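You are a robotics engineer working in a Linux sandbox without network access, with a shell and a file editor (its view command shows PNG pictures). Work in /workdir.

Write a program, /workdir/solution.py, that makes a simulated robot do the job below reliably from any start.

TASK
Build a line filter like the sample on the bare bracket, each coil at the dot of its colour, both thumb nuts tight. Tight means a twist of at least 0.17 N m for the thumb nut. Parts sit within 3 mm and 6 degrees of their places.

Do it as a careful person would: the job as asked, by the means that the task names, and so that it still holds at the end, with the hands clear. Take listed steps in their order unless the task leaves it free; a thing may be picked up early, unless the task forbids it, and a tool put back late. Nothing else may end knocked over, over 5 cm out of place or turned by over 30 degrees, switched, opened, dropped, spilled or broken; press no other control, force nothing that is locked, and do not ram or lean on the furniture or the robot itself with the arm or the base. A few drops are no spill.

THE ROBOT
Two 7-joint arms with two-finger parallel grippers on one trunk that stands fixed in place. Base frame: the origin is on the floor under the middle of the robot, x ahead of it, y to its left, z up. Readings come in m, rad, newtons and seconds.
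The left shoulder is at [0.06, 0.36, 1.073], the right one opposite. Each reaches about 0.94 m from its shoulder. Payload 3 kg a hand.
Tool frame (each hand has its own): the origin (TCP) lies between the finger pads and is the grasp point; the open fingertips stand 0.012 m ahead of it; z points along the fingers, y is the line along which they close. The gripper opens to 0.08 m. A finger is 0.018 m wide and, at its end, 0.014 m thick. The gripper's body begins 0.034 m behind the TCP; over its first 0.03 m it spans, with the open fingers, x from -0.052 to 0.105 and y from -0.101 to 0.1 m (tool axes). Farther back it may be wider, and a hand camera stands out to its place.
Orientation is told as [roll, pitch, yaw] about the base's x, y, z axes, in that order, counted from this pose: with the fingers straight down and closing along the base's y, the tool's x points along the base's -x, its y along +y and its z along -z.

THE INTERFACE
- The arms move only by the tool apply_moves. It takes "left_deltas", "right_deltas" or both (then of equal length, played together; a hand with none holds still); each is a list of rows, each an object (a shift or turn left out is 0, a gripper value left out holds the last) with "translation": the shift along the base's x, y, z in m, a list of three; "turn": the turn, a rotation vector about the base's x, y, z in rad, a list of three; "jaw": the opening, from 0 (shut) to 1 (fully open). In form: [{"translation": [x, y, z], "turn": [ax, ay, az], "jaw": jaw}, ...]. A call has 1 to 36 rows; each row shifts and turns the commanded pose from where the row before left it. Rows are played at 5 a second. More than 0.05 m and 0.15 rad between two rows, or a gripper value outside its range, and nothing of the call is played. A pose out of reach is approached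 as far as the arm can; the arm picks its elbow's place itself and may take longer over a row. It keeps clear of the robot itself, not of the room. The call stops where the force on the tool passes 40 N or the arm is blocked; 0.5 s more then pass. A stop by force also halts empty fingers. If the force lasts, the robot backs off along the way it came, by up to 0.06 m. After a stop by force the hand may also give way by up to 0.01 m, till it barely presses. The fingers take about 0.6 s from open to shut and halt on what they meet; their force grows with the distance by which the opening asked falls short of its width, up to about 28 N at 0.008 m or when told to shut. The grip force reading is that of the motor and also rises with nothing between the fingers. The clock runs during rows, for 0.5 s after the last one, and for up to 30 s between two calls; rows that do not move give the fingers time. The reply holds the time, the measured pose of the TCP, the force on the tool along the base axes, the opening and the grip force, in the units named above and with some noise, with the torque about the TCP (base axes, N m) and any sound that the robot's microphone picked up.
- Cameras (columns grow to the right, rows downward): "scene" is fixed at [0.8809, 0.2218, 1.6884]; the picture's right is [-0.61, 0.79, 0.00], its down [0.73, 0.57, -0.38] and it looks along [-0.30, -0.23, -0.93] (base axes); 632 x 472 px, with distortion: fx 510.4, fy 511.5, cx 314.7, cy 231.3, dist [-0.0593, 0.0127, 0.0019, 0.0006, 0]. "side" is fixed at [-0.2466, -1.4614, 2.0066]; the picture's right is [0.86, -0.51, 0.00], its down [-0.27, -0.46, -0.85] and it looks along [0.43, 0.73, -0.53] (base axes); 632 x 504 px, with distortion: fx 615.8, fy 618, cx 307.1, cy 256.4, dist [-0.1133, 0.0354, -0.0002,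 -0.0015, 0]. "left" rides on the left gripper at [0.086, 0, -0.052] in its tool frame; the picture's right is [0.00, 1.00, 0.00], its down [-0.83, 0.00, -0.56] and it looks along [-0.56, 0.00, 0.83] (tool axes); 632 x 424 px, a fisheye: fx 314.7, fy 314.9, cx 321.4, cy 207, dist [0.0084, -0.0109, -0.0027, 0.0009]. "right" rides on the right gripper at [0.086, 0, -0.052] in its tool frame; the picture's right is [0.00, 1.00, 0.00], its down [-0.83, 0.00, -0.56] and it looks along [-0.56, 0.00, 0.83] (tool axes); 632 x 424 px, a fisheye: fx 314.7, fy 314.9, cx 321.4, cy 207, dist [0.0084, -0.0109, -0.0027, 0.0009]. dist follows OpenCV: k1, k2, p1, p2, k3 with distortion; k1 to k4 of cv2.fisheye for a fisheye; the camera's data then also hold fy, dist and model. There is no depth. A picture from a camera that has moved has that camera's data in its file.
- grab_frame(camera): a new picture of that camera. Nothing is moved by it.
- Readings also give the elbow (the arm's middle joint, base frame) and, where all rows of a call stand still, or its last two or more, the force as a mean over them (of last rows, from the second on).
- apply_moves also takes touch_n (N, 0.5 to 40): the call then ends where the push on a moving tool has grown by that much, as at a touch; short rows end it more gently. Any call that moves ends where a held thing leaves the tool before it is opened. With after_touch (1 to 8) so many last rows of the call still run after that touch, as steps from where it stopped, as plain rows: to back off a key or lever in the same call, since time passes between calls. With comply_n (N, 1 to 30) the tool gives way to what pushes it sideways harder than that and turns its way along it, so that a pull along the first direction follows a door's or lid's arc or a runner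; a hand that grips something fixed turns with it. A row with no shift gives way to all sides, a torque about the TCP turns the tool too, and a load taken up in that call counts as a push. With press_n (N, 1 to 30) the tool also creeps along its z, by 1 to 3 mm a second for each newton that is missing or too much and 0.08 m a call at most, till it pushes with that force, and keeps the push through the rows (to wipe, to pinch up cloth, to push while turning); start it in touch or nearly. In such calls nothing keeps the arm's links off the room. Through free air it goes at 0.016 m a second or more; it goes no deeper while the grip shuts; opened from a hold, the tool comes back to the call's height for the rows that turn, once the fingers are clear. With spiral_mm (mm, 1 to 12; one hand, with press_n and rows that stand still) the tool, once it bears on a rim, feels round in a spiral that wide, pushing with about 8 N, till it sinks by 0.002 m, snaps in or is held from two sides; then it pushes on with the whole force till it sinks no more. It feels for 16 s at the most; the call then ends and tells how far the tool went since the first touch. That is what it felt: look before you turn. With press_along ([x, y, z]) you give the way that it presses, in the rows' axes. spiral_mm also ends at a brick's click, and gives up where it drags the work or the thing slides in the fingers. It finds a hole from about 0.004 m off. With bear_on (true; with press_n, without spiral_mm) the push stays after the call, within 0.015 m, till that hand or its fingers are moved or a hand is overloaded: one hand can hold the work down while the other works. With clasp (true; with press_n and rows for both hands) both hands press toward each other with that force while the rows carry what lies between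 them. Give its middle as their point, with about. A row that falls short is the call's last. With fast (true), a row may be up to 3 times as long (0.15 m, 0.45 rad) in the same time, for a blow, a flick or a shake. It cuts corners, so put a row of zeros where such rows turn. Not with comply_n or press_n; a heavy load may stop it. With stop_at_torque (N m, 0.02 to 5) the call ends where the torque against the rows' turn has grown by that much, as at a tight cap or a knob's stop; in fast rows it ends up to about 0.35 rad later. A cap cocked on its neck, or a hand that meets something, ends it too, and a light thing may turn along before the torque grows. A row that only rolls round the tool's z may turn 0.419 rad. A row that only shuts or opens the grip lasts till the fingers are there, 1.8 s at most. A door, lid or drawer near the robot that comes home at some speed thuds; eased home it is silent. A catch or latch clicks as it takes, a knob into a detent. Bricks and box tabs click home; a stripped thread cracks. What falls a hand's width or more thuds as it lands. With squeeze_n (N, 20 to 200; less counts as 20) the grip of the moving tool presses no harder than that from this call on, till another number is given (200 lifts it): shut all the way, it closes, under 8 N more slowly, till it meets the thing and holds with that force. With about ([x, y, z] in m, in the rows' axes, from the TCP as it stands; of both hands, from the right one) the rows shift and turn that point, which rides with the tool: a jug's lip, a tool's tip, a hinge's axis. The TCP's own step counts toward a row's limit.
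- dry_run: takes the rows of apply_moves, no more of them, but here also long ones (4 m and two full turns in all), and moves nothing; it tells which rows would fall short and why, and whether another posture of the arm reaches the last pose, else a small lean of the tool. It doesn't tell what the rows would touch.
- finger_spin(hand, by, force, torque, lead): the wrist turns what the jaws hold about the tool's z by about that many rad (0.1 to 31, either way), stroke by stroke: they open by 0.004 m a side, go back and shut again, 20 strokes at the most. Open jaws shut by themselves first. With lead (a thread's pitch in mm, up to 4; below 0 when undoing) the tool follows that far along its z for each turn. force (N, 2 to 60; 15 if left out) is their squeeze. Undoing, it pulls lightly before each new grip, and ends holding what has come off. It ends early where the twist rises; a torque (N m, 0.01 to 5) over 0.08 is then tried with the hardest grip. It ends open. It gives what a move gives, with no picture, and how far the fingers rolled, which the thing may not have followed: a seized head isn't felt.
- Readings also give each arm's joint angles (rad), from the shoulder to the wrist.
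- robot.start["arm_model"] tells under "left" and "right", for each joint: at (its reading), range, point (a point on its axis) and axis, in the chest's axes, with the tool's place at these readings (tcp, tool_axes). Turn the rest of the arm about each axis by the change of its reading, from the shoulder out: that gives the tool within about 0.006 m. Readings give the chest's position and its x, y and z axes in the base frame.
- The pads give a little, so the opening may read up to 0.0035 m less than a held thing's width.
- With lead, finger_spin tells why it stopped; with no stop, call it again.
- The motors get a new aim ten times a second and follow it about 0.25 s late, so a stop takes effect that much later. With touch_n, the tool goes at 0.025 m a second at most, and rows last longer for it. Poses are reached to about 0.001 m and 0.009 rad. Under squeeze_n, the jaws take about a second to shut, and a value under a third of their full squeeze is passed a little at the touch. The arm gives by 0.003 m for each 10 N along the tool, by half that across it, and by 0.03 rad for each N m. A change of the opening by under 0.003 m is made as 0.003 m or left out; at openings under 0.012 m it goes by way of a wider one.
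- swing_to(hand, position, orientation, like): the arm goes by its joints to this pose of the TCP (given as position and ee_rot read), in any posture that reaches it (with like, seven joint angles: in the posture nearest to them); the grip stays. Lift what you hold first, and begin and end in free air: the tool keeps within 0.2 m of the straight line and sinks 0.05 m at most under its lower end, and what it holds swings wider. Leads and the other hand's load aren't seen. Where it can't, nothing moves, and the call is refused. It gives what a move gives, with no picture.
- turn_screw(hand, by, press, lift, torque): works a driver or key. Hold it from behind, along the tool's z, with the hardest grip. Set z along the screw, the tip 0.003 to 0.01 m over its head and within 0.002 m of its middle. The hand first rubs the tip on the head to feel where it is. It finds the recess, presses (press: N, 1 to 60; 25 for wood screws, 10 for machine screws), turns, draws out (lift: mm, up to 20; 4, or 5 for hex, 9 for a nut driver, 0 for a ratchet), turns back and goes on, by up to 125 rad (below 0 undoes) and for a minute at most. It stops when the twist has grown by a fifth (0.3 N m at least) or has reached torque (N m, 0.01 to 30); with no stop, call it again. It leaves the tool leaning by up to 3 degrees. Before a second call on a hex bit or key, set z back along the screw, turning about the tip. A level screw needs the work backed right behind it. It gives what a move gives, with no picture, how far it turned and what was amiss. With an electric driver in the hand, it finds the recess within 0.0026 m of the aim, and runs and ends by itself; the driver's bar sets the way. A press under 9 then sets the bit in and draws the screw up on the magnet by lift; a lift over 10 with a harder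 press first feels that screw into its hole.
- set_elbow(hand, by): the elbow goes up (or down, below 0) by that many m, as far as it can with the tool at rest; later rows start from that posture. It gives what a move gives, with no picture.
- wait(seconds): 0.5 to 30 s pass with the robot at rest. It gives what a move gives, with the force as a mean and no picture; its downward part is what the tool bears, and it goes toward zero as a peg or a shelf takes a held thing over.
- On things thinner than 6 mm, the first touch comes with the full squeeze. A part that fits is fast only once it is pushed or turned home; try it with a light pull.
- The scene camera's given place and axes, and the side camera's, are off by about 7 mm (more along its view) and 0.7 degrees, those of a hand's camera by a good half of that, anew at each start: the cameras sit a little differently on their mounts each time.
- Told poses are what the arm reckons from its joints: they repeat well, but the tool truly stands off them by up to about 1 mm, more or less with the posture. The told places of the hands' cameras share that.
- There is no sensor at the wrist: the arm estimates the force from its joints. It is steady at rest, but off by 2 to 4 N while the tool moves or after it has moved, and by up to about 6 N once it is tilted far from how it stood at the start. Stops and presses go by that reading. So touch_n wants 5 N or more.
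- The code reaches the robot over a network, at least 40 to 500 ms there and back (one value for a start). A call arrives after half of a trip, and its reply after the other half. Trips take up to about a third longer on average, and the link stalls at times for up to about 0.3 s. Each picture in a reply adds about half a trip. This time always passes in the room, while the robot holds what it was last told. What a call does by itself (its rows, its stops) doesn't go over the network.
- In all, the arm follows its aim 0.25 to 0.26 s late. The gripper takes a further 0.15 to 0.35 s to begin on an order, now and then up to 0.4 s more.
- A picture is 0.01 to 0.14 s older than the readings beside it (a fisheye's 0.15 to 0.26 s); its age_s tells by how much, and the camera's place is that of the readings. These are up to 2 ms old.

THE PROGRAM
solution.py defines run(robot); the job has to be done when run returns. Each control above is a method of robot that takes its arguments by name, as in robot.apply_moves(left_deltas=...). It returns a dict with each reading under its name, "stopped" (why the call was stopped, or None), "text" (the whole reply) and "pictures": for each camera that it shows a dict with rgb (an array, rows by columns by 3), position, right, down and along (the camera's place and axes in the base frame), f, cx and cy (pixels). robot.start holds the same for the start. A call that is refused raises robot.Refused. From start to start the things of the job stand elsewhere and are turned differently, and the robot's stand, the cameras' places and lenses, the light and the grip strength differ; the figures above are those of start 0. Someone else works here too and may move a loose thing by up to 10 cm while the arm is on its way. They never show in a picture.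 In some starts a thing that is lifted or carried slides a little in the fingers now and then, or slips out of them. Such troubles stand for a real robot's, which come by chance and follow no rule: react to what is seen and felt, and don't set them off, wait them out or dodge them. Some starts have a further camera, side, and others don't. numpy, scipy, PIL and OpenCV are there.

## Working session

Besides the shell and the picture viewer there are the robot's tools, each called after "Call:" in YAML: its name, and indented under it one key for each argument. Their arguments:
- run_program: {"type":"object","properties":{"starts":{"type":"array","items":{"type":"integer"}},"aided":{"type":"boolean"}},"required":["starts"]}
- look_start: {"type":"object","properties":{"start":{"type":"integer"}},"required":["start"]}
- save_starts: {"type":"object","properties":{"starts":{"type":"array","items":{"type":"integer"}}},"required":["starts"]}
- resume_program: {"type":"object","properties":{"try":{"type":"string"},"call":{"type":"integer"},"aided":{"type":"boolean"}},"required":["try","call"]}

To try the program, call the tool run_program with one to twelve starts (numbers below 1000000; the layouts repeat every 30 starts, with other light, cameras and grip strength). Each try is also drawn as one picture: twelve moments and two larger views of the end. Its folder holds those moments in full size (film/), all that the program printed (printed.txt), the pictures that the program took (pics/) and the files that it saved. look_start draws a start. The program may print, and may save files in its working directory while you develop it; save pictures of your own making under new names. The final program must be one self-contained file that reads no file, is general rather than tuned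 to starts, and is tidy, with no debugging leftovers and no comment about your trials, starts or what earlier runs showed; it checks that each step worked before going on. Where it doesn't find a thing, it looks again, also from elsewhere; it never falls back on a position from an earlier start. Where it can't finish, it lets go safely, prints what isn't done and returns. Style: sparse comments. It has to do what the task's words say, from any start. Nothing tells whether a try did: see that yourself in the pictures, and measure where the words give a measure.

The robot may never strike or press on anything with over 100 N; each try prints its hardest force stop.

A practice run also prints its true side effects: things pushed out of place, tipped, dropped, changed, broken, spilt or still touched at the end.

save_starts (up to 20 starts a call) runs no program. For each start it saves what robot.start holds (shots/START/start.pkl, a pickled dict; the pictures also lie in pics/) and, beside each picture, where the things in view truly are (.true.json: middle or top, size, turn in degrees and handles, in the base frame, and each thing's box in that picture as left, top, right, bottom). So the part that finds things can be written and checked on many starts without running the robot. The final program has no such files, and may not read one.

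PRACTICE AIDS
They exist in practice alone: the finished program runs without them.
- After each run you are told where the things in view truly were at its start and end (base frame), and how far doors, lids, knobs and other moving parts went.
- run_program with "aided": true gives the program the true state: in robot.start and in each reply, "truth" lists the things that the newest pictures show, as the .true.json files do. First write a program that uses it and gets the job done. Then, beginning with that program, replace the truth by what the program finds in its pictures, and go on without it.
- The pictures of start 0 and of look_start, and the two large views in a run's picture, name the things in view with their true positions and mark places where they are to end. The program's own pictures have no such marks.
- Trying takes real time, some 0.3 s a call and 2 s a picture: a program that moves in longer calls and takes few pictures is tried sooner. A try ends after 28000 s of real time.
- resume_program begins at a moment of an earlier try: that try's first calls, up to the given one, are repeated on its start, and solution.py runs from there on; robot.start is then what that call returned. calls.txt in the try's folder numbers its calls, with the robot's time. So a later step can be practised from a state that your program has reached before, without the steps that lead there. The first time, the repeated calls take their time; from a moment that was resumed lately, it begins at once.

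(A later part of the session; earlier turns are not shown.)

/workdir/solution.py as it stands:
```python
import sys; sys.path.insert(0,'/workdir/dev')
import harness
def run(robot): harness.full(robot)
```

```bash
cd /workdir/dev; cat src/50_plan.py
```

```text
# ---------------------------------------------------------------- choosing how to move a thing

Grip = namedtuple('Grip', 'cost hand tool width take opening')
Transfer = namedtuple('Transfer', 'cost grip goal tipped', defaults=(np.inf, None, None, None))
Drag = namedtuple('Drag', 'cost hand start way end', defaults=(np.inf, None, None, None, None))
LEANS = np.arange(-55, 56, 5) * DEG
TIPS = np.arange(0, 76, 5) * DEG
TILTS = np.array([0, 2, 4, 8, 12, 16, 20]) * DEG
PAD_FACE = np.array([(x, 0, z) for x in range(-8, 9, 2) for z in range(-6, 12, 2)]) * MM


class Room:
    """How high things stand on the bench, with their outlines widened by a tight, a fair and a wide margin."""
    ORIGIN, STEP, CELLS = np.array([0.4, -0.6]), 1.5 * MM, np.array([480, 880])

    def __init__(self, clouds):
        points = np.vstack([np.zeros((0, 3)), *clouds])
        heights = np.full(self.CELLS, BENCH, np.float32)
        np.maximum.at(heights, self.cell(points), points[:, 2])
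        self.heights = np.dstack([cv2.dilate(heights, cv2.getStructuringElement(cv2.MORPH_ELLIPSE, (n, n)))
                                  for n in (5, 11, 19)])

    def cell(self, points):
        cells = np.rint((points[..., :2] - self.ORIGIN) / self.STEP).astype(int).clip(0, self.CELLS - 1)
        return cells[..., 0], cells[..., 1]

    def gaps(self, points):
        """How far each point could sink, for each of the three margins."""
        return points[:, 2:] - self.heights[self.cell(points)]

    def headroom(self, points):
        return self.gaps(points).min(0)

    def occupied(self, points):
        """Which points have something under or near them."""
        return self.heights[self.cell(points)][..., 1] > BENCH + MM

    def settled(self, thing, T):
        """T levelled and let down on what is under it."""
        T = thing.levelled(T)
        points = thing.cloud(T)
        return shifted(T, -np.median(self.gaps(points[points[:, 2] < points[:, 2].min() + MM])[:, 0]) * Z)

    def cost(self, hand, T, gap):
        """How cramped or stretched the hand is at T; infinite where it does not fit."""
        if lean_of(T) > 1.1 or not (hand.reaches(T) and hand.reaches(shifted(T, 0.04 * Z))):
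            return np.inf
        tight, fair, wide = self.headroom(hand.hull(T, gap)) < 0.9 * MM
        length, turn = hand.spare(T)
        return np.inf if tight else fair + 0.4 * wide + max(0, 1 - length / 0.03) + max(0, 1 - turn / 0.8)


def release(grip):
    return min(grip.width + 7 * MM, OPEN)


def lifted_clear(tool, gap):
    return shifted(tool, max(0, BENCH + 1.3 * MM - apply(tool, pads(gap))[:, 2].min()) * Z)


def grips_on(thing, T, hands, leans):
    """The grips that suit a thing lying as at T, wherever that is."""
    grips, itself = [], Room([thing.cloud(T)])
    for (point, axis, width), side, lean in itertools.product(thing.grips, (1, -1), leans):
        closing = side * T[:3, :3] @ axis
        if abs(closing[2]) > 0.6:
            continue
        down = (closing[2] * closing - Z) / np.sqrt(1 - closing[2] ** 2)
        tool = pose(apply(T, point), lean * closing) @ pose(turn=np.c_[np.cross(closing, down), closing, down])
        tool, opening = lifted_clear(tool, width), min(width + 12 * MM, OPEN)
        contact = min(thing.shape.contains(apply(inv(T) @ tool, PAD_FACE + k * (width / 2 - 1.5 * MM) * Y)).mean()
                      for k in (-1, 1))
        lever = norm((tool[:3, 3] - apply(T, thing.middle))[:2])
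        if contact > 0.1 and itself.headroom(gripper(tool, opening))[0] > 0:
            cost = lean_of(tool) / 0.2 + lever / 0.03 + 4 * max(0, 0.4 - contact)
            grips += [Grip(cost, hand, inv(T) @ tool, width, inv(T) @ tool, opening) for hand in hands]
    return grips


def stretched(grip, T, top):
    """The grip with the hand nearer its shoulder: tilted, or wide open so that the far finger rakes the thing in."""
    tool = T @ grip.tool
    inward = tool[:3, 1] * np.sign(tool[:3, 1] @ (grip.hand.shoulder - tool[:3, 3]))
    may_rake = top <= BENCH + 0.025 and not grip.hand.reaches(shifted(tool, 0.04 * Z))
    for tilt, rake in sorted(itertools.product(TILTS, (0, 1)), key=lambda way: way[0] / 0.06 + 1.5 * way[1]):
        needed = min(grip.width + 12 * MM + 0.04 * tilt, OPEN)
        opening = OPEN if rake else needed
        take = pose(tool[:3, 3] + (opening - needed) / 2 * inward,
                    Rotation.from_rotvec(tilt * np.cross(Z, inward)).as_matrix() @ tool[:3, :3])
        take = lifted_clear(take, opening)
        far_tip = apply(take, pads(opening)).reshape(2, -1, 3)[..., 2].min(1).max()
        if far_tip < top - 3.5 * MM and (may_rake or not rake):
            yield grip._replace(cost=grip.cost + tilt / 0.06 + 1.5 * rake, take=inv(T) @ take, opening=opening)


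def usable(grips, T, room, top=None):
    """Those of the grips that can take their thing from pose T, best first."""
    found = []
    for grip in grips:
        near = top and grip.hand.spare(T @ grip.tool)[0] > -0.06
        for way in stretched(grip, T, top) if near else [grip]:
            cost = max(room.cost(way.hand, T @ way.take, gap) for gap in np.arange(way.opening, way.width, -0.025))
            if np.isfinite(cost):
                found.append(way._replace(cost=way.cost + cost))
                break
    return sorted(found, key=lambda grip: grip.cost)


def best_transfer(grips, goals, room, limit=np.inf, steepest=1.1):
    """The best way, if any costs less than limit, to set a thing down at one of the goals."""
    best = Transfer(limit)
    for grip in grips:
        if grip.cost >= best.cost:
            break
        for goal in goals:
            tool = goal @ grip.tool
            if lean_of(tool) < steepest:
                cost = grip.cost + lean_of(tool) / 0.4 + room.cost(grip.hand, tool, release(grip))
                if cost < best.cost:
                    best = Transfer(cost, grip, goal)
    return best if best.grip else Transfer()


def stands_free(thing, T, room, margin=2):
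    return room.headroom(thing.cloud(T))[margin] > -3 * MM


def best_grips(thing, hands, room, leans=LEANS):
    return usable(grips_on(thing, thing.T, hands, leans), thing.T, room, thing.cloud()[:, 2].max())


def onward_grips(thing, T, goals, hands, room):
    """The upright grips that take a thing lying as at T to one of its goals, with the cost of that."""
    ways = [best_transfer([grip], goals, room, steepest=0.3) for grip in grips_on(thing, T, hands, [0])]
    return [way.grip._replace(cost=way.cost) for way in ways if way.grip]


def ways_down(thing, grips, rest):
    """How the grips can let go of a thing on a bare bench so that it comes to lie as in rest, best first."""
    ways = []
    for grip, S in itertools.product(grips, thing.twins[:1] if thing.spins(rest) else thing.twins):
        tool = rest @ S @ grip.tool
        for tip in TIPS[TIPS > lean_of(tool) - 1.05] if abs(tool[2, 1]) < 0.2 else ():
            tipped = thing.tipped(rest @ S, -tip * np.sign(tool[2, 0]) * tool[:3, 1])
            if tipped is None:
                break
            lift = max(0, 1.2 * MM - gripper(tipped @ grip.tool, release(grip))[:, 2].min())
            if lift < 3 * MM:
                cost = grip.cost + lean_of(tipped @ grip.tool) / 0.4 + tip / 0.12 + lift / (3 * MM)
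                ways.append(Transfer(cost, grip, rest @ S, shifted(tipped, lift * Z)))
                break
    return sorted(ways, key=lambda way: way.cost)


def best_layover(thing, ways, onward, rest, spots, room):
    """The best of the ways, and a free spot, to set a thing down ready for one of the onward grips."""
    best = Transfer()
    for tried, spot in enumerate(spots if ways and onward else ()):
        far = norm(spot[:2] - thing.T[:2, 3]) / 0.2
        if best.cost < ways[0].cost + min(grip.cost for grip in onward) + far + tried / 8:
            break
        for P in [pose(spot, yaw * DEG * Z) for yaw in range(0, 360, 24)]:
            for second in usable(onward, P @ rest, room)[:1] if stands_free(thing, P @ rest, room) else ():
                for cost, grip, goal, tipped in ways[:120]:
                    cost += second.cost + far
                    if cost < best.cost:
                        cost += room.cost(grip.hand, P @ tipped @ grip.tool, release(grip))
                    if cost < best.cost:
                        best = Transfer(cost, grip, P @ goal, P @ tipped)
    return best


def fingertip_poses(thing, hands, room, step):
    """Poses, step degrees apart, in which the shut fingers rest on top of a thing, best first."""
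    itself, middle, poses = Room([thing.cloud()]), apply(thing.T, thing.middle), []
    leans = [0 * Z] + [np.r_[axis, 0] for lean in range(10, 41, step // 3)
                       for axis in ring(lean * DEG, corners=360 // step)]
    places = [middle + along * thing.T[:3, 0] for along in (0, -0.025, 0.025, -0.05, 0.05)
              if abs(along) < thing.shape.skin[:, 0].max() - 8 * MM and abs(along * thing.T[2, 0]) < 0.02]
    places += [middle + np.r_[aside, 0] for aside in ring(7 * MM, corners=6)]
    for lean, heading, place in itertools.product(leans, range(0, 360, step), places):
        T = pose(turn=tool_axes(heading * DEG, lean))
        tips = apply(T, pads(0))
        T = shifted(T, place - tips[tips[:, 2] < tips[:, 2].min() + 0.3 * MM].mean(0))
        T = shifted(T, -itself.headroom(apply(T, pads(0)))[0] * Z)
        cost = 2.5 * norm(place - middle) / thing.radius + norm(lean)
        poses += [(cost + room.cost(hand, shifted(T, -3 * MM * Z), 0), hand, T) for hand in hands]
    return sorted((way for way in poses if np.isfinite(way[0])), key=lambda way: way[0])


def best_drag(thing, hands, room, spots, step):
    """The best way to slide a thing under the fingertips to where it lies flat and can be gripped."""
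    best, starts = Drag(), fingertip_poses(thing, hands, room, step)[:60]
    flat = thing.laid(thing.levelled(thing.T), np.r_[apply(thing.T, thing.middle)[:2], BENCH])
    grips, top = grips_on(thing, flat, hands, LEANS[5:-5:2]), thing.cloud(flat)[:, 2].max()
    for length in (0.02, 0.035, 0.06, 0.09) if starts and spots else ():
        for way in np.c_[ring(length, corners=12), np.zeros(12)]:
            end, path = shifted(flat, way), np.linspace(0, way, 5)[1:]
            if not all(stands_free(thing, T, room, 0) for T in [end, *[shifted(thing.T, by) for by in path]]):
                continue
            unknown = norm((spots - apply(end, thing.middle))[:, :2], axis=1).min()
            for grip in usable(grips, end, room, top)[:1]:
                for cost, hand, T in starts:
                    cost += grip.cost + length / 0.06 + unknown / 0.03
                    if cost < best.cost:
                        cost += max(room.cost(hand, shifted(T, by), 0) for by in path)
                    if cost < best.cost:
                        best = Drag(cost, hand, T, way, end)
    return best
```

```bash
cd /workdir/dev; cat src/60_job.py
```

```text
# ---------------------------------------------------------------- the job

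ORDER = ('core', 'red coil', 'green coil', 'yoke', 'strap', 'first nut', 'second nut')
SURVEY = [(0, 0.3, 0.32, 0.72), (0, -0.3, 0.36, 0.72), (-1.4, 0.55, 0.3, 0.7), (1.4, 0.55, 0.3, 0.7)]
SURVEY_LINES = [(0.29, -0.08), (0.17, 0.04), (0.41, -0.19)]
PECKS = [np.vstack([[0, 0], ring(radius, corners=count)]) * MM for radius, count in ((0, 1), (0.5, 4), (1, 8))]
LOAD_SHIFTS = [(0, [0, 0, 0, 0, 0, 0], 0), (0, [0, 0, MM, 0, 0.2, 0], 0.03), (0, [0, MM, MM, 0.2, 0, 0], 0.04),
               (5 * MM, [MM, 0, 6 * MM, 0, 0, 0], 0.04), (0, [8 * MM, 0, MM, 0, 0, 0], 0.05),
               (4 * MM, [4 * MM, 0, 7 * MM, 0, 0.25, 0], 0.08)]
FAR = 0.93
PITCH = 0.8
NUT_GRIP = 14.5 * MM
NUT_TRAVEL = 5.4 * MM
TIGHT = 0.17
Fit = namedtuple('Fit', 'merit score count T')


class Job:
    def __init__(self, robot):
        self.robot = robot
        self.hands = [Hand(robot, 'left'), Hand(robot, 'right')]
        self.things = make_things()
        self.bracket, self.core = self.things['bracket'], self.things['core']
        self.built = []
        self.red_side = 0
        self.bare, self.informed = np.zeros(GRID.shape[:2], bool), False
        self.doubts, self.bad_spots, self.bad_grips, self.clutter = [], [], [], []

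    def others(self, *but):
        return [(t.shape, t.T) for t in self.things.values() if t.T is not None and t not in but]

    def room(self, *but, mounted=()):
        """What stands on the bench but for some things, and with others already in their places."""
        return Room([apply(T, shape.skin) for shape, T in self.others(*but)] + self.clutter
                    + [thing.cloud(self.bracket.T @ seat) for thing in mounted for seat in self.seats(thing)])

    def seats(self, thing):
        """The thing's places in the bracket's frame."""
        if thing.round:
            taken = [apply(inv(self.bracket.T), t.T[:3, 3])[0] for t in self.built if t.round and t is not thing]
            spots = [(x, 89) for x in (-STUD_X, STUD_X) if all(x * other < 0 for other in taken)]
        else:
            spots = [{'core': (0, SEAT_Z), 'yoke': (0, 72), 'strap': (0, 80), 'red coil': (self.red_side * LEG_X, 30),
                      'green coil': (-self.red_side * LEG_X, 30)}[thing.name]]
        return [pose([x * MM, 0, z * MM]) for x, z in spots]

    def goals(self, thing):
        base = self.bracket.T
        if 'coil' in thing.name and self.core in self.built:
            yaw = yaw_of(base) + wrap(yaw_of(self.core.T) - yaw_of(base), np.pi)
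            base = pose(self.core.T[:3, 3] - SEAT_Z * MM * Z, yaw * Z)
        return [base @ seat @ S for seat in self.seats(thing) for S in thing.twins]

    def in_place(self, thing, height=2.5 * MM):
        for goal in self.goals(thing):
            off = apply(thing.T, thing.middle) - apply(goal, thing.middle)
            turn = norm(rotvec(thing.T @ inv(goal)))
            if norm(off[:2]) < 2.2 * MM and abs(off[2]) < height and turn < (5 + 4 * thing.round) * DEG:
                return True
        return False

    # ------------------------------------------------------------ moving about

    def clear_height(self, hand, T, gap, room):
        """The lowest height at which the hand and its load pass safely at T."""
        points = np.vstack([hand.hull(T, gap), apply(T, pads(gap / 2)), apply(T, pads(0))])
        if hand.load:
            points = np.vstack([points, hand.load.cloud(T @ hand.held)])
        loose = [t for t in self.things.values() if t.grips and t.T is not None and t not in self.built]
        floor = min(max([BENCH + 0.03, *[t.cloud()[:, 2].max() for t in loose]]), BENCH + 0.062)
        return T[2, 3] + 0.012 - min(room.headroom(points)[2], points[:, 2].min() - floor)

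    def travel(self, hand, T, jaw=None):
        """Takes the hand to T, low over the bench but over everything on it."""
        for other in self.hands:
            if other is not hand and T is not hand.rest:
                self.park(other)
        stride = 0.025 if hand.load else 0.04
        room, way = self.room(), [hand.aim, *hand.between(hand.aim, T, stride)]
        gap = max(hand.gap, jaw or 0)
        need = maximum_filter1d([self.clear_height(hand, P, gap, room) for P in way], 3)
        need = np.maximum(need, [P[2, 3] for P in way])
        need = np.minimum(np.maximum.accumulate(need), np.maximum.accumulate(need[::-1])[::-1])
        way = [shifted(P, (z - P[2, 3]) * Z) for P, z in zip(way, need)]
        hand.go(*way, way[-1], stride=1.1 * stride, jaw=jaw)
        if not hand.is_at(T):
            hand.ease(T)

    def park(self, hand):
        if not hand.is_at(hand.rest, 0.02, 0.2):
            self.travel(hand, hand.rest)
        hand.raise_elbow()

    # ------------------------------------------------------------ looking

    def survey(self, hand, y):
        views = []
        for heading, pitch, distance, x in SURVEY:
            hand.move(camera_on([x, y, BENCH], distance, heading, pitch), jaw=OPEN)
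            views.append(hand.look())
        hand.go(hand.rest)
        hand.raise_elbow()
        if not hand.calibrated:
            portrait = copy.copy(views[0])
            portrait.rgb, portrait.fields = np.median([view.rgb for view in views], 0).astype(np.uint8), {}
            hand.mount, hand.bench, hand.calibrated = calibrate(views, portrait, (0.7, y))
        return views

    def take_stock(self):
        """Looks over the bench, again from elsewhere while anything is missing or unsure."""
        groups = []
        if self.built and self.built[-1].name == 'yoke':
            self.built.pop()  # it lies loose on the core and may have been jolted
        for lines in SURVEY_LINES:
            groups += [self.survey(hand, y) for hand, y in zip(self.hands, lines)]
            overview = Overview(groups)
            self.bare |= bare_bench(groups, CORNER, SIZE)
            if self.locate(overview) and all(hand.calibrated for hand in self.hands):
                break
        if self.bracket.T is None or not self.red_side:
            raise Trouble('the bracket with its two dots is not to be seen')
        self.bare |= Room([self.bracket.cloud()]).occupied(GRID)
        self.informed = True

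    def doubt(self, thing, T):
        """What speaks against a pose: it proved wrong before, is far off, tipped unprovoked, on clutter, or taken."""
        middle, others = apply(T, thing.middle), self.others(thing)
        wrong = sum(thing.lies_alike(T, other, 0.01, 0.7) for shape, other in self.doubts if shape is thing.shape)
        count = min(2, wrong) + bool(thing.grips and middle[0] > FAR)
        if thing.last is None:
            count += thing.uprightness(T) < 0.9
        else:
            under = Room([thing.cloud(T)]).occupied(GRID)
            count += norm(middle[:2] - thing.last[:2]) > 0.15
            count += self.bare[under].sum() < 0.4 * under.sum()
        inner = 0.8 * thinned(thing.cloud(T), 100) + 0.2 * middle
        return 0.12 * count + any(shape.contains(apply(inv(P), inner)).mean() > 0.4 for shape, P in others)

    def locate(self, overview):
        """Brings the poses of the loose things up to date; tells whether all are sure."""
        def consider(thing, fits, least, enough=1):
            for merit, T in fits:
                if merit > merits[thing]:
                    merit -= self.doubt(thing, T)
                if merit > merits[thing]:
                    merits[thing], best[thing] = merit, T
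                if merit > enough:
                    break
            thing.T = best[thing] if merits[thing] > least else None

        def level(thing, poses):
            return (overview.confirm(thing, T, self.others(thing)) for T in poses)

        loose = [t for t in self.things.values() if t not in self.built]
        merits, best, before = dict.fromkeys(loose, 0), {}, self.bracket.T
        for thing in [t for t in loose if t.T is not None]:
            place = apply(thing.T, thing.middle)
            consider(thing, level(thing, [thing.T]), 0.45)
            if thing.T is None and thing.last is None:
                thing.last = place
        for upright, least in ((True, 0.5), (False, 0.38)):
            for thing in [t for t in loose if t.T is None or t.last is not None]:
                consider(thing, level(thing, self.guesses(thing, overview, upright)), least)
        for thing in [t for t in loose if t.grips and t.last is not None and merits[t] < 0.63]:
            if merits[thing] < 0.47 or self.room(thing).occupied(thing.cloud()).any():
                merits[thing] = 0
                consider(thing, self.fallen(thing, overview, [best[thing]] if thing in best else []), 0.3, 0.65)
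        self.orient(overview, before)
        return self.red_side != 0 and min(merits.values()) > 0.42

    def orient(self, overview, before):
        """Turns the sample and the bracket the right way round by their dots; what is built follows the bracket."""
        for thing in [self.things['sample']] + [self.bracket] * (not self.built):
            if thing.T is not None:
                ways = [thing.T, thing.T @ HALF_TURN]
                contrasts = [overview.dot_contrast(T, self.others(thing)) for T in ways]
                thing.T, contrast = ways[np.abs(contrasts).argmax()], max(contrasts, key=abs)
                if thing is self.bracket:
                    self.red_side = np.sign(contrast) * (abs(contrast) > 0.2)
        if self.built and self.bracket.T is None:
            self.bracket.T = before
        elif self.built:
            if abs(wrap(yaw_of(self.bracket.T) - yaw_of(before))) > np.pi / 2:
                self.bracket.T = self.bracket.T @ HALF_TURN
            for thing in self.built:
                thing.T = self.bracket.T @ inv(before) @ thing.T

    def guesses(self, thing, overview, upright):
        """Poses worth checking for a thing: upright on the bench, or else on its side or on the bracket."""
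        room = self.room(thing, *self.built) if thing is self.bracket else self.room(thing)
        poses = []
        for rest in thing.rests[:1] if upright else thing.rests[1:]:
            period = 0.01 if thing.spins(rest) else np.pi * (1 if rest[2, 2] > 0.9 else 2)
            near = [T for T in overview.candidates(thing.shape, rest, period, 40)
                    if (room.gaps(thing.cloud(T))[:, 0] < -3 * MM).mean() < 0.35]
            poses += near[:12 if thing.grips else 2]
        if thing.grips and not upright and self.bracket.T is not None:
            poses += [shifted(self.bracket.T @ seat, lift * Z) for seat in self.seats(thing)
                      for lift in ((0, 2.5 * MM, 5 * MM) if thing.round else (0,))]
        return poses

    def fallen(self, thing, overview, likely):
        """Fits for a thing that may lie at any tilt, to the edges that the other things do not account for."""
        room, known = self.room(thing), self.others(thing)
        overview = overview.without(known)
        for T in likely:
            yield overview.confirm(thing, T, known)
        for T in likely + overview.strewn(thing, room, 120):
            merit, T = overview.confirm(thing, T, known, tilted=True)
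            flat = room.settled(thing, T)
            if merit > 0.3 and thing.lies_alike(T, flat, 5 * MM, 0.45):
                yield overview.confirm(thing, flat, known)
            if room.occupied(thing.cloud(T)).any():
                yield merit - 0.07, T

    def fit_near(self, view, thing, start, hand, spans, rise=0):
        """Fits a thing within one of the spans (mm) of start; returns its edges' support and count, and the pose."""
        others = self.others(thing) + ([(hand.load.shape, view.tool @ hand.held)] if hand.load else [])
        drop = hand.bench - thing.cloud(start)[:, 2].min()
        start = shifted(start, drop * Z) if abs(drop) < 4 * MM else start
        frame, fits = thing.frame(start), []
        for span in np.multiply(spans, MM):
            turn = 0 if thing.spins(start) else span / thing.radius
            T = search([view], thing.shape, start, frame, [span, span, rise, 0, 0, turn], others)
            T = refine([view], thing.shape, T, frame, [2 * MM, 2 * MM, 0.35 * MM + rise / 2, 1e-4, 1e-4, 0.03], others)
            score, count = edge_score([view], thing.shape, T, others)
            moved = norm((thing.cloud(T) - thing.cloud(start))[:, :2], axis=1).mean()
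            fits.append((score * (count >= 25) - 0.025 * max(0, moved / MM - 1), score, count, T))
        return Fit(*max(fits, key=lambda fit: fit[0]))

    def refit(self, view, thing, hand, spans, least, rise=0):
        """Corrects the pose of a thing; tells whether the picture bears it out."""
        fit = self.fit_near(view, thing, thing.T, hand, spans, rise)
        if fit.merit < least:
            return False
        change = fit.T @ inv(thing.T)
        for part in [thing, *self.built] if thing is self.bracket else [thing]:
            part.T = change @ part.T
        return True

    def other_way_up(self, view, thing, hand):
        """Whether the picture shows the thing turned over rather than as it is taken to lie."""
        over = thing.T @ pose(thing.middle) @ pose(turn=np.pi * X) @ pose(-thing.middle)
        if abs(thing.uprightness(over) - thing.uprightness(thing.T)) < 1:
            return False
        same, other = (self.fit_near(view, thing, T, hand, (2, 5)) for T in (thing.T, over))
        return (other.score - 0.25) * other.count > 1.1 * (same.score - 0.25) * same.count

    def refit_load(self, view, hand):
        """Measures how the load sits in the fingers, where it may have slid or turned."""
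        shape, T, others = hand.load.shape, view.tool @ hand.held, self.others()
        fits, scores = [], []
        for sunk, span, doubt in LOAD_SHIFTS:
            guess = search([view], shape, shifted(T, -sunk * Z), view.tool, span, others)
            fits.append(refine([view], shape, guess, view.tool, [MM, 0.5 * MM, MM, 0.01, 0.02, 0.01], others))
            scores.append(edge_score([view], shape, fits[-1], others)[0] - doubt)
        if max(scores) < 0.4:
            raise Trouble(f'it is not clear how the {hand.load.name} sits in the fingers')
        hand.held = inv(view.tool) @ fits[np.argmax(scores)]

    def look_at_bracket(self, hand, T):
        """Measures the bracket, and the load, from beside the tool pose T."""
        room, poses = self.room(), []
        height = self.clear_height(hand, T, hand.gap, room)
        for x, y in ((-30, 40), (0, 45), (-30, 0), (0, 0)):
            pair = [shifted(T, (T[:3, :3] @ [x, side, 0]) * [MM, MM, 0]) for side in {y, -y}]
            for P in sorted(pair, key=lambda P: -P[0, 3]):
                poses.append(shifted(P, (max(height, self.clear_height(hand, P, hand.gap, room)) - P[2, 3]) * Z))
        for P in [P for P in poses if hand.reaches(P)][:2]:
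            self.travel(hand, P)
            view = hand.look()
            if hand.load:
                self.refit_load(view, hand)
< truncated lines 274-319 >
...ng.last = take[:3, 3]
        self.bare |= Room([thing.cloud()]).occupied(GRID)
        try:
            hand.ease(shifted(take, 0.05 * Z))
            hand.ease(shifted(take, 0.018 * up))
            hand.ease(take, 4 * MM)
        except Trouble:
            self.note_clutter(take[:3, 3])
            raise
        if hand.set_jaw(0) or not -3.6 * MM < hand.gap - grip.width < 1.5 * MM:
            raise Trouble(f'the fingers got no good hold on the {thing.name}')
        self.bad_grips.pop()
        hand.load, hand.held = thing, inv(grip.tool)
        hand.held[:3, 3] += (inv(hand.T) @ thing.T @ grip.tool)[:3, 3] * [1, 0, 1]
        thing.T = None
        hand.go(shifted(take, 0.015 * Z), stride=5 * MM)

    def let_go(self, hand, T):
        """Opens the fingers on a load that rests at T."""
        hand.load.T, hand.load = T, None
        hand.set_jaw(hand.gap + (7 if hand.gap > 25 * MM else 9) * MM)

    def free_spots(self, thing, T, room):
        """Spots of bare bench with space for the thing, the nearest to T first."""
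        space = distance_transform_edt(self.bare) * CELL
        spots = GRID[::14, ::14][space[::14, ::14] > 0.6 * thing.radius + 0.015]
        spots = [spot for spot in spots[room.gaps(spots)[:, 2] > -MM] if spot[0] < 0.86
                 and all(norm(spot[:2] - bad[:2]) > 0.05 for bad in self.bad_spots)]
        return sorted(spots, key=lambda spot: norm(spot[:2] - T[:2, 3]))

    def set_down(self, hand, goal, tipped, slack=8 * MM):
        """Lowers the load to the bench in the tipped pose, from where it comes to lie as at goal."""
        tool = tipped @ inv(hand.held)
        self.bad_spots.append(apply(goal, hand.load.middle))
        self.travel(hand, shifted(tool, 0.03 * Z))
        hand.move(shifted(tool, -2 * MM * Z), stride=2.5 * MM, touch_n=7)
        if hand.T[2, 3] > tool[2, 3] + slack:
            raise Trouble(f'the {hand.load.name} touched down too early')
        self.bad_spots.pop()
        self.let_go(hand, goal)
        hand.go(shifted(hand.aim, 0.03 * Z), stride=0.01)

    def relay(self, thing, way):
        self.pick(thing, way.grip)
        self.set_down(way.grip.hand, way.goal, way.tipped)

    def put_aside(self, hand):
        """Sets the load down on the nearest free spot, level if that can be done."""
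        thing, room = hand.load, self.room()
        now = hand.T @ hand.held
        hanging = pose(turn=tool_axes(heading_and_lean(hand.T)[0])) @ hand.held
        for turned in (thing.levelled(now), hanging):
            for spot, yaw in itertools.product(self.free_spots(thing, now, room), (0, 0.8, -0.8, 1.6, -1.6)):
                goal = thing.laid(pose(turn=yaw * Z) @ turned, spot)
                tool = lifted_clear(goal @ inv(hand.held), hand.gap)
                if stands_free(thing, goal, room) and room.cost(hand, tool, hand.gap + 0.01) < 2:
                    return self.set_down(hand, goal, tool @ hand.held, np.inf)
        raise Trouble(f'there is no free spot for the {thing.name}')

    def drag(self, thing):
        """Slides a thing that cannot be gripped to where it can; tells whether there was a way to."""
        room = self.room(thing)
        for step in (30, 12):
            drag = best_drag(thing, self.hands, room, self.free_spots(thing, thing.T, room), step)
            if drag.hand:
                break
        else:
            return False
        hand, start = drag.hand, inv(thing.T) @ drag.start
        self.look_at(thing, hand, drag.start, 0)
        hand.ease(shifted(thing.T @ start, 0.05 * Z))
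        hand.ease(shifted(thing.T @ start, 4 * MM * Z))
        hand.move(shifted(hand.aim, -0.01 * Z), stride=MM, touch_n=6)
        hand.move(shifted(hand.aim, drag.way), stride=2 * MM, press_n=7, press_along=[0, 0, -1])
        thing.T, thing.last = drag.end, hand.T[:3, 3]
        hand.go(shifted(hand.T, 0.025 * Z), stride=0.01)
        self.informed = False
        return True

    # ------------------------------------------------------------ mounting

    def feel_in(self, hand, seat, entry, pecks):
        """Taps about the expected spot until the load sinks past its entry; tells whether it did."""
        depth = min(2.5 * MM, entry - 2 * MM)
        span = hand.load.shape.skin[:, 0].max() * 0.8
        points = apply(hand.held, [-span * X, span * X])
        hand.go(shifted(seat, (hand.aim[2, 3] - seat[2, 3]) * Z), stride=0.015)
        touched = hand.move(shifted(seat, (entry + 2.5 * MM) * Z), stride=5 * MM, touch_n=8)
        if touched and hand.T[2, 3] > seat[2, 3] + entry + 5 * MM:
            return False
        for offset in pecks:
            above = shifted(seat, [*offset, entry + 2.5 * MM])
            hand.move(above)
            hand.settle(above, points, 0.25 * MM)
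            hand.move(shifted(hand.aim, -(depth + 4 * MM) * Z), stride=1.5 * MM, touch_n=6)
            if hand.T[2, 3] < seat[2, 3] + entry - depth + 0.5 * MM:
                return True
        return False

    def lower(self, hand, rest):
        """Lowers the load until it stops; tells whether it has come down to the pose rest."""
        def excess():
            return (hand.T @ hand.held - rest)[2, 3]

        for _ in range(3):
            hand.move(shifted(hand.aim, -(excess() + MM) * Z), stride=2 * MM, touch_n=10)
            if excess() > 2 * MM:
                self.refit_load(hand.look(), hand)
            if excess() < 2 * MM:
                return True
            hand.go(shifted(hand.T, 2 * MM * Z))
        return False

    def mount(self, hand, goal):
        """Puts the load in its place."""
        thing = hand.load
        entry = {'core': 4.6, 'coil': 42, 'yoke': 0, 'strap': 13.4, 'nut': 10.4}[thing.name.split()[-1]] * MM
        for pecks in PECKS:
            view = self.look_at_bracket(hand, goal @ inv(hand.held))
            if 'coil' in thing.name:
                self.refit(view, self.core, hand, (1, 2), 0.35)
            goal = min(self.goals(thing), key=lambda T: norm(rotvec(T @ inv(goal))) + 20 * norm((T - goal)[:3, 3]))
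            seat = goal @ inv(hand.held)
            if self.room().headroom(hand.hull(seat, hand.gap + 7 * MM))[0] < -3 * MM or hand.spare(seat)[0] < 0:
                raise Trouble(f'the {thing.name} sits too askew in the fingers')
            rest = shifted(goal, NUT_TRAVEL * thing.round * Z)
            if self.feel_in(hand, seat, entry, pecks) and self.lower(hand, rest):
                break
        else:
            raise Trouble(f'the {thing.name} does not go into its place')
        self.let_go(hand, rest)
        if thing.round:
            return self.screw_down(thing, hand)
        hand.go(shifted(hand.aim, 0.03 * Z), stride=0.01)
        self.built.append(thing)
        try:
            view = self.look_at_bracket(hand, hand.aim)
        finally:
            self.built.pop()
        if not (self.refit(view, thing, hand, (1.5, 3), 0.25) and self.in_place(thing)):
            raise Trouble(f'the {thing.name} is not seen in its place')
        self.built.append(thing)

    def centre_on(self, nut, hand):
        """Sets the open jaws round a nut on its stud; returns how far that has yet to go down."""
        if not self.refit(hand.look(), nut, hand, (3,), 0.36, rise=3 * MM):
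            raise Trouble(f'the {nut.name} is not seen on its stud')
        T = pose(nut.T[:3, 3] + NUT_GRIP * Z, tool_axes(heading_and_lean(hand.aim)[0]))
        hand.move(T)
        hand.settle(T, [0 * Z], 0.4 * MM)
        return nut.T[2, 3] - self.goals(nut)[0][2, 3]

    def twist(self, hand):
        """Turns the nut on with the hardest grip, but not so far as to turn the bracket; returns the twist taken."""
        def turn():
            hand.move(pose(hand.aim[:3, 3], Rotation.from_rotvec(-0.075 * Z).as_matrix() @ hand.aim[:3, :3]))
            return hand.twist

        idle = np.mean([turn() for _ in range(7)])
        hand.set_jaw(0)
        loaded, most = [turn(), turn()], 0
        while len(loaded) < 14 and most < 1.55 * TIGHT:
            loaded.append(turn())
            most = max(most, np.mean(loaded[-3:]) - idle)
        hand.set_jaw(34 * MM)
        return most

    def screw_down(self, nut, hand):
        self.centre_on(nut, hand)
        for _ in range(5):
            reply = hand.read(self.robot.finger_spin(hand=hand.side, by=31, lead=PITCH, torque=0.25))
            nut.T = shifted(nut.T, -reply['fingers rolled'] / (2 * np.pi) * PITCH * MM * Z)
            if self.centre_on(nut, hand) < 1.5 * MM and reply['stopped']:
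                break
        else:
            raise Trouble(f'the {nut.name} does not run down')
        for margin in (1.4, 1.3, 1.2, 1.1):
            hand.go(pose(hand.aim[:3, 3], tool_axes(hand.wrist_middle(hand.aim) + 0.8)))
            self.centre_on(nut, hand)
            if self.twist(hand) > margin * TIGHT:
                break
        else:
            raise Trouble(f'the {nut.name} is not tight')
        hand.go(shifted(hand.aim, 0.03 * Z), stride=0.01)
        self.built.append(nut)

    def return_to(self, nut):
        """Takes up the work on a nut that sits on its stud."""
        room = self.room(nut)
        grips = usable(grips_on(nut, nut.T, self.hands, [0]), nut.T, room)
        if not grips:
            raise Trouble(f'no hand reaches the {nut.name}')
        hand, take = grips[0].hand, nut.T @ grips[0].take
        self.look_at(nut, hand, take, grips[0].opening)
        hand.ease(nut.T @ grips[0].take)
        self.screw_down(nut, hand)

    # ------------------------------------------------------------ deciding

    def grips_for(self, thing, room, leans=LEANS):
        """The grips for a thing as it lies, with those like one that failed put back."""
        def failures(grip):
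            take = thing.T @ grip.take
            return sum(hand is grip.hand and norm((T - take)[:3, 3]) < 0.015 and norm(rotvec(T @ inv(take))) < 0.3
                       for hand, T in self.bad_grips)

        grips = best_grips(thing, self.hands, room, leans)
        return sorted((grip._replace(cost=grip.cost + 2 * failures(grip)) for grip in grips), key=lambda g: g.cost)

    def layover(self, thing, grips, room):
        """The best way to set a thing down handier: upright, or else ready to be turned further."""
        spots, better = self.free_spots(thing, thing.T, room), []
        for rest in sorted(thing.rests, key=thing.uprightness, reverse=True):
            T = shifted(rest, [0.7, 0, BENCH])
            if thing.uprightness(rest) < thing.uprightness(thing.T) - 0.6:
                break
            elif better:
                leaning = grips_on(thing, T, self.hands, LEANS)
                onward = [way.grip._replace(cost=way.cost) for goal in better
                          for way in ways_down(thing, leaning, goal)[:24]]
            else:
                onward = onward_grips(thing, T, self.goals(thing), self.hands, room)
            best = best_layover(thing, ways_down(thing, grips, rest), onward, rest, spots[:60], room)
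            if best.grip:
                return best
            better += [rest] * bool(onward)
        return Transfer()

    def fetch_ahead(self, thing, earlier):
        """Moves a part that mounting the earlier ones would put out of reach; tells whether it did."""
        later, then = self.room(thing, *earlier, mounted=earlier), np.inf
        for leans in ([0], LEANS):
            then = min([then, *[grip.cost for grip in self.grips_for(thing, later, leans)]])
            if then < 5:
                return False
        room = self.room(thing)
        grips = self.grips_for(thing, room)
        if grips and grips[0].cost < then - 0.7:
            way = self.layover(thing, grips, self.room(thing, mounted=[t for t in earlier if not t.round]))
            if way.grip:
                self.relay(thing, way)
                return True
        return not grips and np.isinf(then) and self.drag(thing)

    def advance(self, thing):
        """Mounts the thing, or brings it to where and how it can be mounted from."""
        if thing.T is None:
            raise Trouble(f'the {thing.name} is not to be found')
        if thing.round and self.in_place(thing, 7 * MM):
            return self.return_to(thing)
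        if self.in_place(thing):
            return self.built.append(thing)
        room, goals = self.room(thing), self.goals(thing)
        for leans in ([0], LEANS):
            grips = self.grips_for(thing, room, leans)
            direct = best_transfer(grips, goals, room, steepest=0.02 if thing.round else 0.3)
            if direct.cost < 2.5:
                break
        cost = direct.cost + 5 * (thing.uprightness(thing.T) < np.cos(2 * DEG))
        layover = self.layover(thing, grips, room) if cost > 3 else Transfer()
        if layover.cost + 1 < cost:
            self.relay(thing, layover)
        elif direct.grip:
            self.pick(thing, direct.grip)
            self.mount(direct.grip.hand, direct.goal)
        elif not self.drag(thing):
            self.doubts.append((thing.shape, thing.T))
            raise Trouble(f'no hand can get at the {thing.name}')

    def stand_back(self):
        """Sets down what the hands hold and parks them."""
        for hand in self.hands:
            hand.read(self.robot.wait(seconds=0.5))
            if hand.load and hand.gap > 6 * MM:
                self.put_aside(hand)
            elif hand.gap < OPEN - 8 * MM and not hand.is_at(hand.rest, 0.02, 0.2):
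                hand.load = None
                hand.set_jaw(hand.gap + 8 * MM)
        for hand in self.hands:
            self.park(hand)

    def step(self):
        waiting = [self.things[name] for name in ORDER if self.things[name] not in self.built]
        for k, thing in enumerate(waiting):
            if k and thing.T is not None and self.fetch_ahead(thing, waiting[:k]):
                return
        self.advance(waiting[0])

    def build(self):
        """Works step by step; after a trouble it clears the hands and looks over the bench again."""
        troubles = Counter()
        for _ in range(60):
            try:
                if not self.informed:
                    if self.bracket.T is not None:
                        self.stand_back()
                    self.take_stock()
                self.step()
            except (Trouble, self.robot.Refused, ValueError) as trouble:
                print(f'Trouble: {trouble}')
                troubles[str(trouble)] += 1
                self.informed = False
            if len(self.built) == len(ORDER) or troubles.total() > 20 or max(troubles.values(), default=0) > 5:
                break


def run(robot):
    job = Job(robot)
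    job.build()
    try:
        job.stand_back()
    except (Trouble, robot.Refused) as trouble:
        print(f'The hands could not be parked: {trouble}')
    missing = [name for name in ORDER if job.things[name] not in job.built]
    print('Not mounted: ' + ', '.join(missing) if missing else 'The filter is built and both nuts are tight.')
```

```bash
cd /workdir; cp runs/035_start400/solution.py solution.py; cp runs/035_start400/solution.py dev/verified_035.py; cd dev; cat t58.py; echo ------; cat t59.py; echo -----; cat t60.py; echo ----; cat src/25_things.py
```

```text
from t42 import *
rng=np.random.default_rng(int(sys.argv[1]))
for k in range(4):
    j=load('032_start220',216);th=j.things['second nut']
    for n in ('sample','second nut'):
        t=j.things[n];t.T=t.frame(t.T)@pose([*rng.normal(0,1.2*MM,2),rng.normal(0,.4*MM)],[0,0,rng.normal(0,.01)])@inv(t.frame(t.T))@t.T
    t=time.time();room=j.room(th);G=j.grips_for(th,room);spots=j.free_spots(th,th.T,room)
    d=best_drag(th,j.hands,room,spots,12)
    print((th.T[:3,3]*1e3).round(),(j.things['sample'].T[:3,3]*1e3).round(),'grips',len(G),'drag',round(d.cost,1),None if d.way is None else d.way.round(3),None if d.way is None else (round(lean_of(d.start)/DEG),round(heading_and_lean(d.start)[0]/DEG),(room.gaps(d.hand.hull(d.start,0))[len(pads(0)):].min(0)*1e3).round(),np.round(d.hand.spare(d.start),3)),f'{time.time()-t:.0f}s',flush=True)
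------
from t42 import *
j=load('032_start220',216);th=j.things['second nut'];th.T=shifted(th.T,[.001,0,0]);room=j.room(th);h=j.hands[1]
itself=Room([th.cloud()]);mid=apply(th.T,th.middle);res=[]
parts={'pad':len(pads(0)),'shank':2*len(SHANK),'housing':len(HOUSING),'cam':len(HAND_CAMERA),'arm':len(FOREARM)};cs=np.cumsum(list(parts.values()))
for mag in range(10,50,3):
  for az in range(0,360,10):
    lean=mag*DEG*np.array([np.cos(az*DEG),np.sin(az*DEG),0])
    if (tool_axes(0,lean)[:2,2]@[.95,.3])<.15: continue
    for hd in range(0,360,10):
        T=pose(turn=tool_axes(hd*DEG,lean));tips=apply(T,pads(0))
        T=shifted(T,mid-tips[tips[:,2]<tips[:,2].min()+.3*MM].mean(0));T=shifted(T,(-itself.headroom(apply(T,pads(0)))[0]-3*MM)*Z)
        l,t=h.spare(T)
        if l<-.01 or t<.1: continue
        g=room.gaps(h.hull(T,0))[:,0];g[:cs[0]]=1;k=g.argmin();p=h.hull(T,0)[k]
        res.append((min(g[k]*1e3,l*1e3-3),g[k]*1e3,l*1e3,t,mag,az,hd,list(parts)[np.searchsorted(cs,k,'right')],p.round(3)))
res.sort(key=lambda r:-r[0])
for r in res[:25]: print(np.round(r[:4],1),*r[4:])
print(sum(r[0]>.9 for r in res))
-----
"""offline plan on jittered layouts"""
from t36 import *
for n in eval(sys.argv[1]):
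    j=make(n);rng=np.random.default_rng(n);t=time.time()
    if j.things['sample'].T is None: j.things['sample'].T=pose([.86,-.2,BENCH],[0,0,-1.57])
    B=j.bracket.T;j.bracket.T=pose(B[:3,3]+[*rng.normal(0,.012,2),0],[0,0,yaw_of(B)+rng.normal(0,.2)])
    old={k:j.things[k].T for k in ORDER}
    for k in ORDER: j.things[k].T=None
    for k in rng.permutation(ORDER):
        th=j.things[k]
        for tries in range(999):
            T=pose(old[k][:3,3]+[*rng.normal(0,.03+tries*2e-4,2),0],[0,0,rng.uniform(0,7)])
            if B[0,3]-.09<T[0,3]<min(.89,B[0,3]+.165) and -.28<T[1,3]<.44 and stands_free(th,T,j.room(th)): break
        th.T=T
    j.clutter=[]
    pickle.dump({k:x.T for k,x in j.things.items()},open(f'lay/{n}.pkl','wb'))
    try: j.build()
    except Trouble as e: j.log+=f' !!{e}'
    print(n,j.log,f'{time.time()-t:.0f}s',flush=True)
----
class Thing:
    """A shape with its pose.

    grips: (point in mm, closing direction, width in mm); twins: the turns that leave it the same;
    falls: the turns that lay it on its other sides.
    """

    def __init__(self, name, shape, grips=(), twins=(), falls=()):
        self.name, self.shape = name, shape
        self.round = 'nut' in name
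        self.middle = (shape.skin.min(0) + shape.skin.max(0)) / 2
        self.radius = norm(shape.skin - self.middle, axis=1).max()
        self.twins = [pose(self.middle) @ pose(turn=np.multiply(turn, DEG)) @ pose(-self.middle)
                      for turn in (0 * Z, *twins)]
        self.rests = [self.laid(pose(turn=np.multiply(turn, DEG)), 0 * Z) for turn in (0 * Z, *falls)]
        self.grips = []
        for (point, axis, width), S in itertools.product(grips, self.twins):
            point, axis = apply(S, np.multiply(point, MM)), S[:3, :3] @ axis
            if not any(np.allclose(point, p) and abs(axis @ a) > 0.999 for p, a, _ in self.grips):
                self.grips.append((point, axis, width * MM))
        self.T = self.last = None

    def cloud(self, T=None):
        return apply(self.T if T is None else T, self.shape.skin)

    def frame(self, T):
        return pose(apply(T, self.middle))

    def spins(self, T):
        """Whether a turn about the vertical makes no difference."""
        return self.round and abs(T[2, 2]) > 0.9

    def uprightness(self, T):
        return max((T @ S)[2, 2] for S in self.twins)

    def tipped(self, T, turn):
        """T tipped up over its lowest edge, or None unless the thing would surely fall back from there."""
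        points = self.cloud(T) - self.cloud(T).mean(0)
        turns = Rotation.from_rotvec(np.outer(np.linspace(0, 1 + 0.15 / (norm(turn) + 1e-9), 20), turn))
        if (np.diff((turns.as_matrix()[:, 2] @ points.T).min(1)) > 0).any():
            return None
        tipped = pose(turn=turn) @ T
        low = self.cloud(tipped)[:, 2] < self.cloud(tipped)[:, 2].min() + 0.1 * MM
        foot = np.r_[self.cloud(T)[low, :2].mean(0), self.cloud(T)[:, 2].min()]
        return shifted(tipped, foot - self.cloud(tipped)[low].mean(0))

    def tilts(self):
        """Poses at all tilts in which the thing may come to lie, a few mm apart."""
        corners = np.array(list(itertools.product((-1, 1), repeat=3))) * np.ptp(self.shape.skin, axis=0) / 2
        poses, heights = [], np.full((1, 8), np.inf)
        for T in self.rests + [pose(turn=R) for R in Rotation.random(3000, 0).as_matrix()]:
            if (corners @ T[2, :3]).max() < 0.045 and abs(heights - corners @ T[2, :3]).max(1).min() > 4 * MM:
                poses.append(self.laid(T, 0 * Z))
                heights = np.vstack([heights, *[corners @ (T @ S)[2, :3] for S in self.twins]])
        return poses

    def lies_alike(self, T, other, near, angle):
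        return (norm(apply(T, self.middle) - apply(other, self.middle)) < near
                and min(norm(rotvec(T @ S @ inv(other))) for S in self.twins) < angle)

    def levelled(self, T):
        """T turned about the thing's middle into the nearest of the ways that it rests."""
        ups = np.array([T[:3, :3] @ (rest @ S)[2, :3] for rest in self.rests for S in self.twins])
        turn = Rotation.align_vectors([Z], [ups[ups[:, 2].argmax()]])[0].as_matrix()
        return self.frame(T) @ pose(turn=turn) @ inv(self.frame(T)) @ T

    def laid(self, T, spot):
        """The pose turned like T that stands on the spot."""
        return shifted(T, spot - np.r_[apply(T, self.middle)[:2], self.cloud(T)[:, 2].min()])


def make_things():
    half_turns = [180 * Z, 180 * X, 180 * Y]
    coil = dict(grips=[((0, 0, 40), Y, 40), ((0, 0, 40), X, 32), ((12, 0, 36), Y, 40), ((0, 15, 36), X, 32),
                       ((12, 0, 20), Z, 40), ((0, 16, 20), Z, 40)],
                twins=half_turns, falls=[90 * X, 90 * Y])
    nut = dict(shape=nut_shape(), grips=[((0, 0, 14.5), Y, 24)],
               twins=[a * Z for a in range(15, 360, 15)], falls=[180 * X, 90 * X])
    things = [
        Thing('sample', sample_shape()),
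        Thing('bracket', bracket_shape()),
        Thing('red coil', coil_shape('red'), **coil),
        Thing('green coil', coil_shape('green'), **coil),
        Thing('first nut', **nut),
        Thing('second nut', **nut),
        Thing('core', core_shape(), twins=[180 * Z], falls=[90 * X, 90 * Y, 180 * X],
              grips=[((22.5, 0, 52), Y, 22), ((0, 0, 50), X, 62), ((0, 8, 44), X, 62), ((25, 0, 6), Y, 22),
                     ((0, 8, 7), Z, 14)]),
        Thing('strap', strap_shape(), twins=[180 * Z], falls=[180 * X],
              grips=[((x, 0, 13), Y, 29) for x in (0, 26, 50)]),
        Thing('yoke', yoke_shape(), twins=half_turns, falls=[90 * X, 90 * Y],
              grips=[((0, 0, 14), Y, 22), ((18, 0, 14), Y, 22), ((0, 0, 14), X, 62), ((0, 10, 12), X, 62),
                     ((0, 10, 7), Z, 14)])]
    return {thing.name: thing for thing in things}
```

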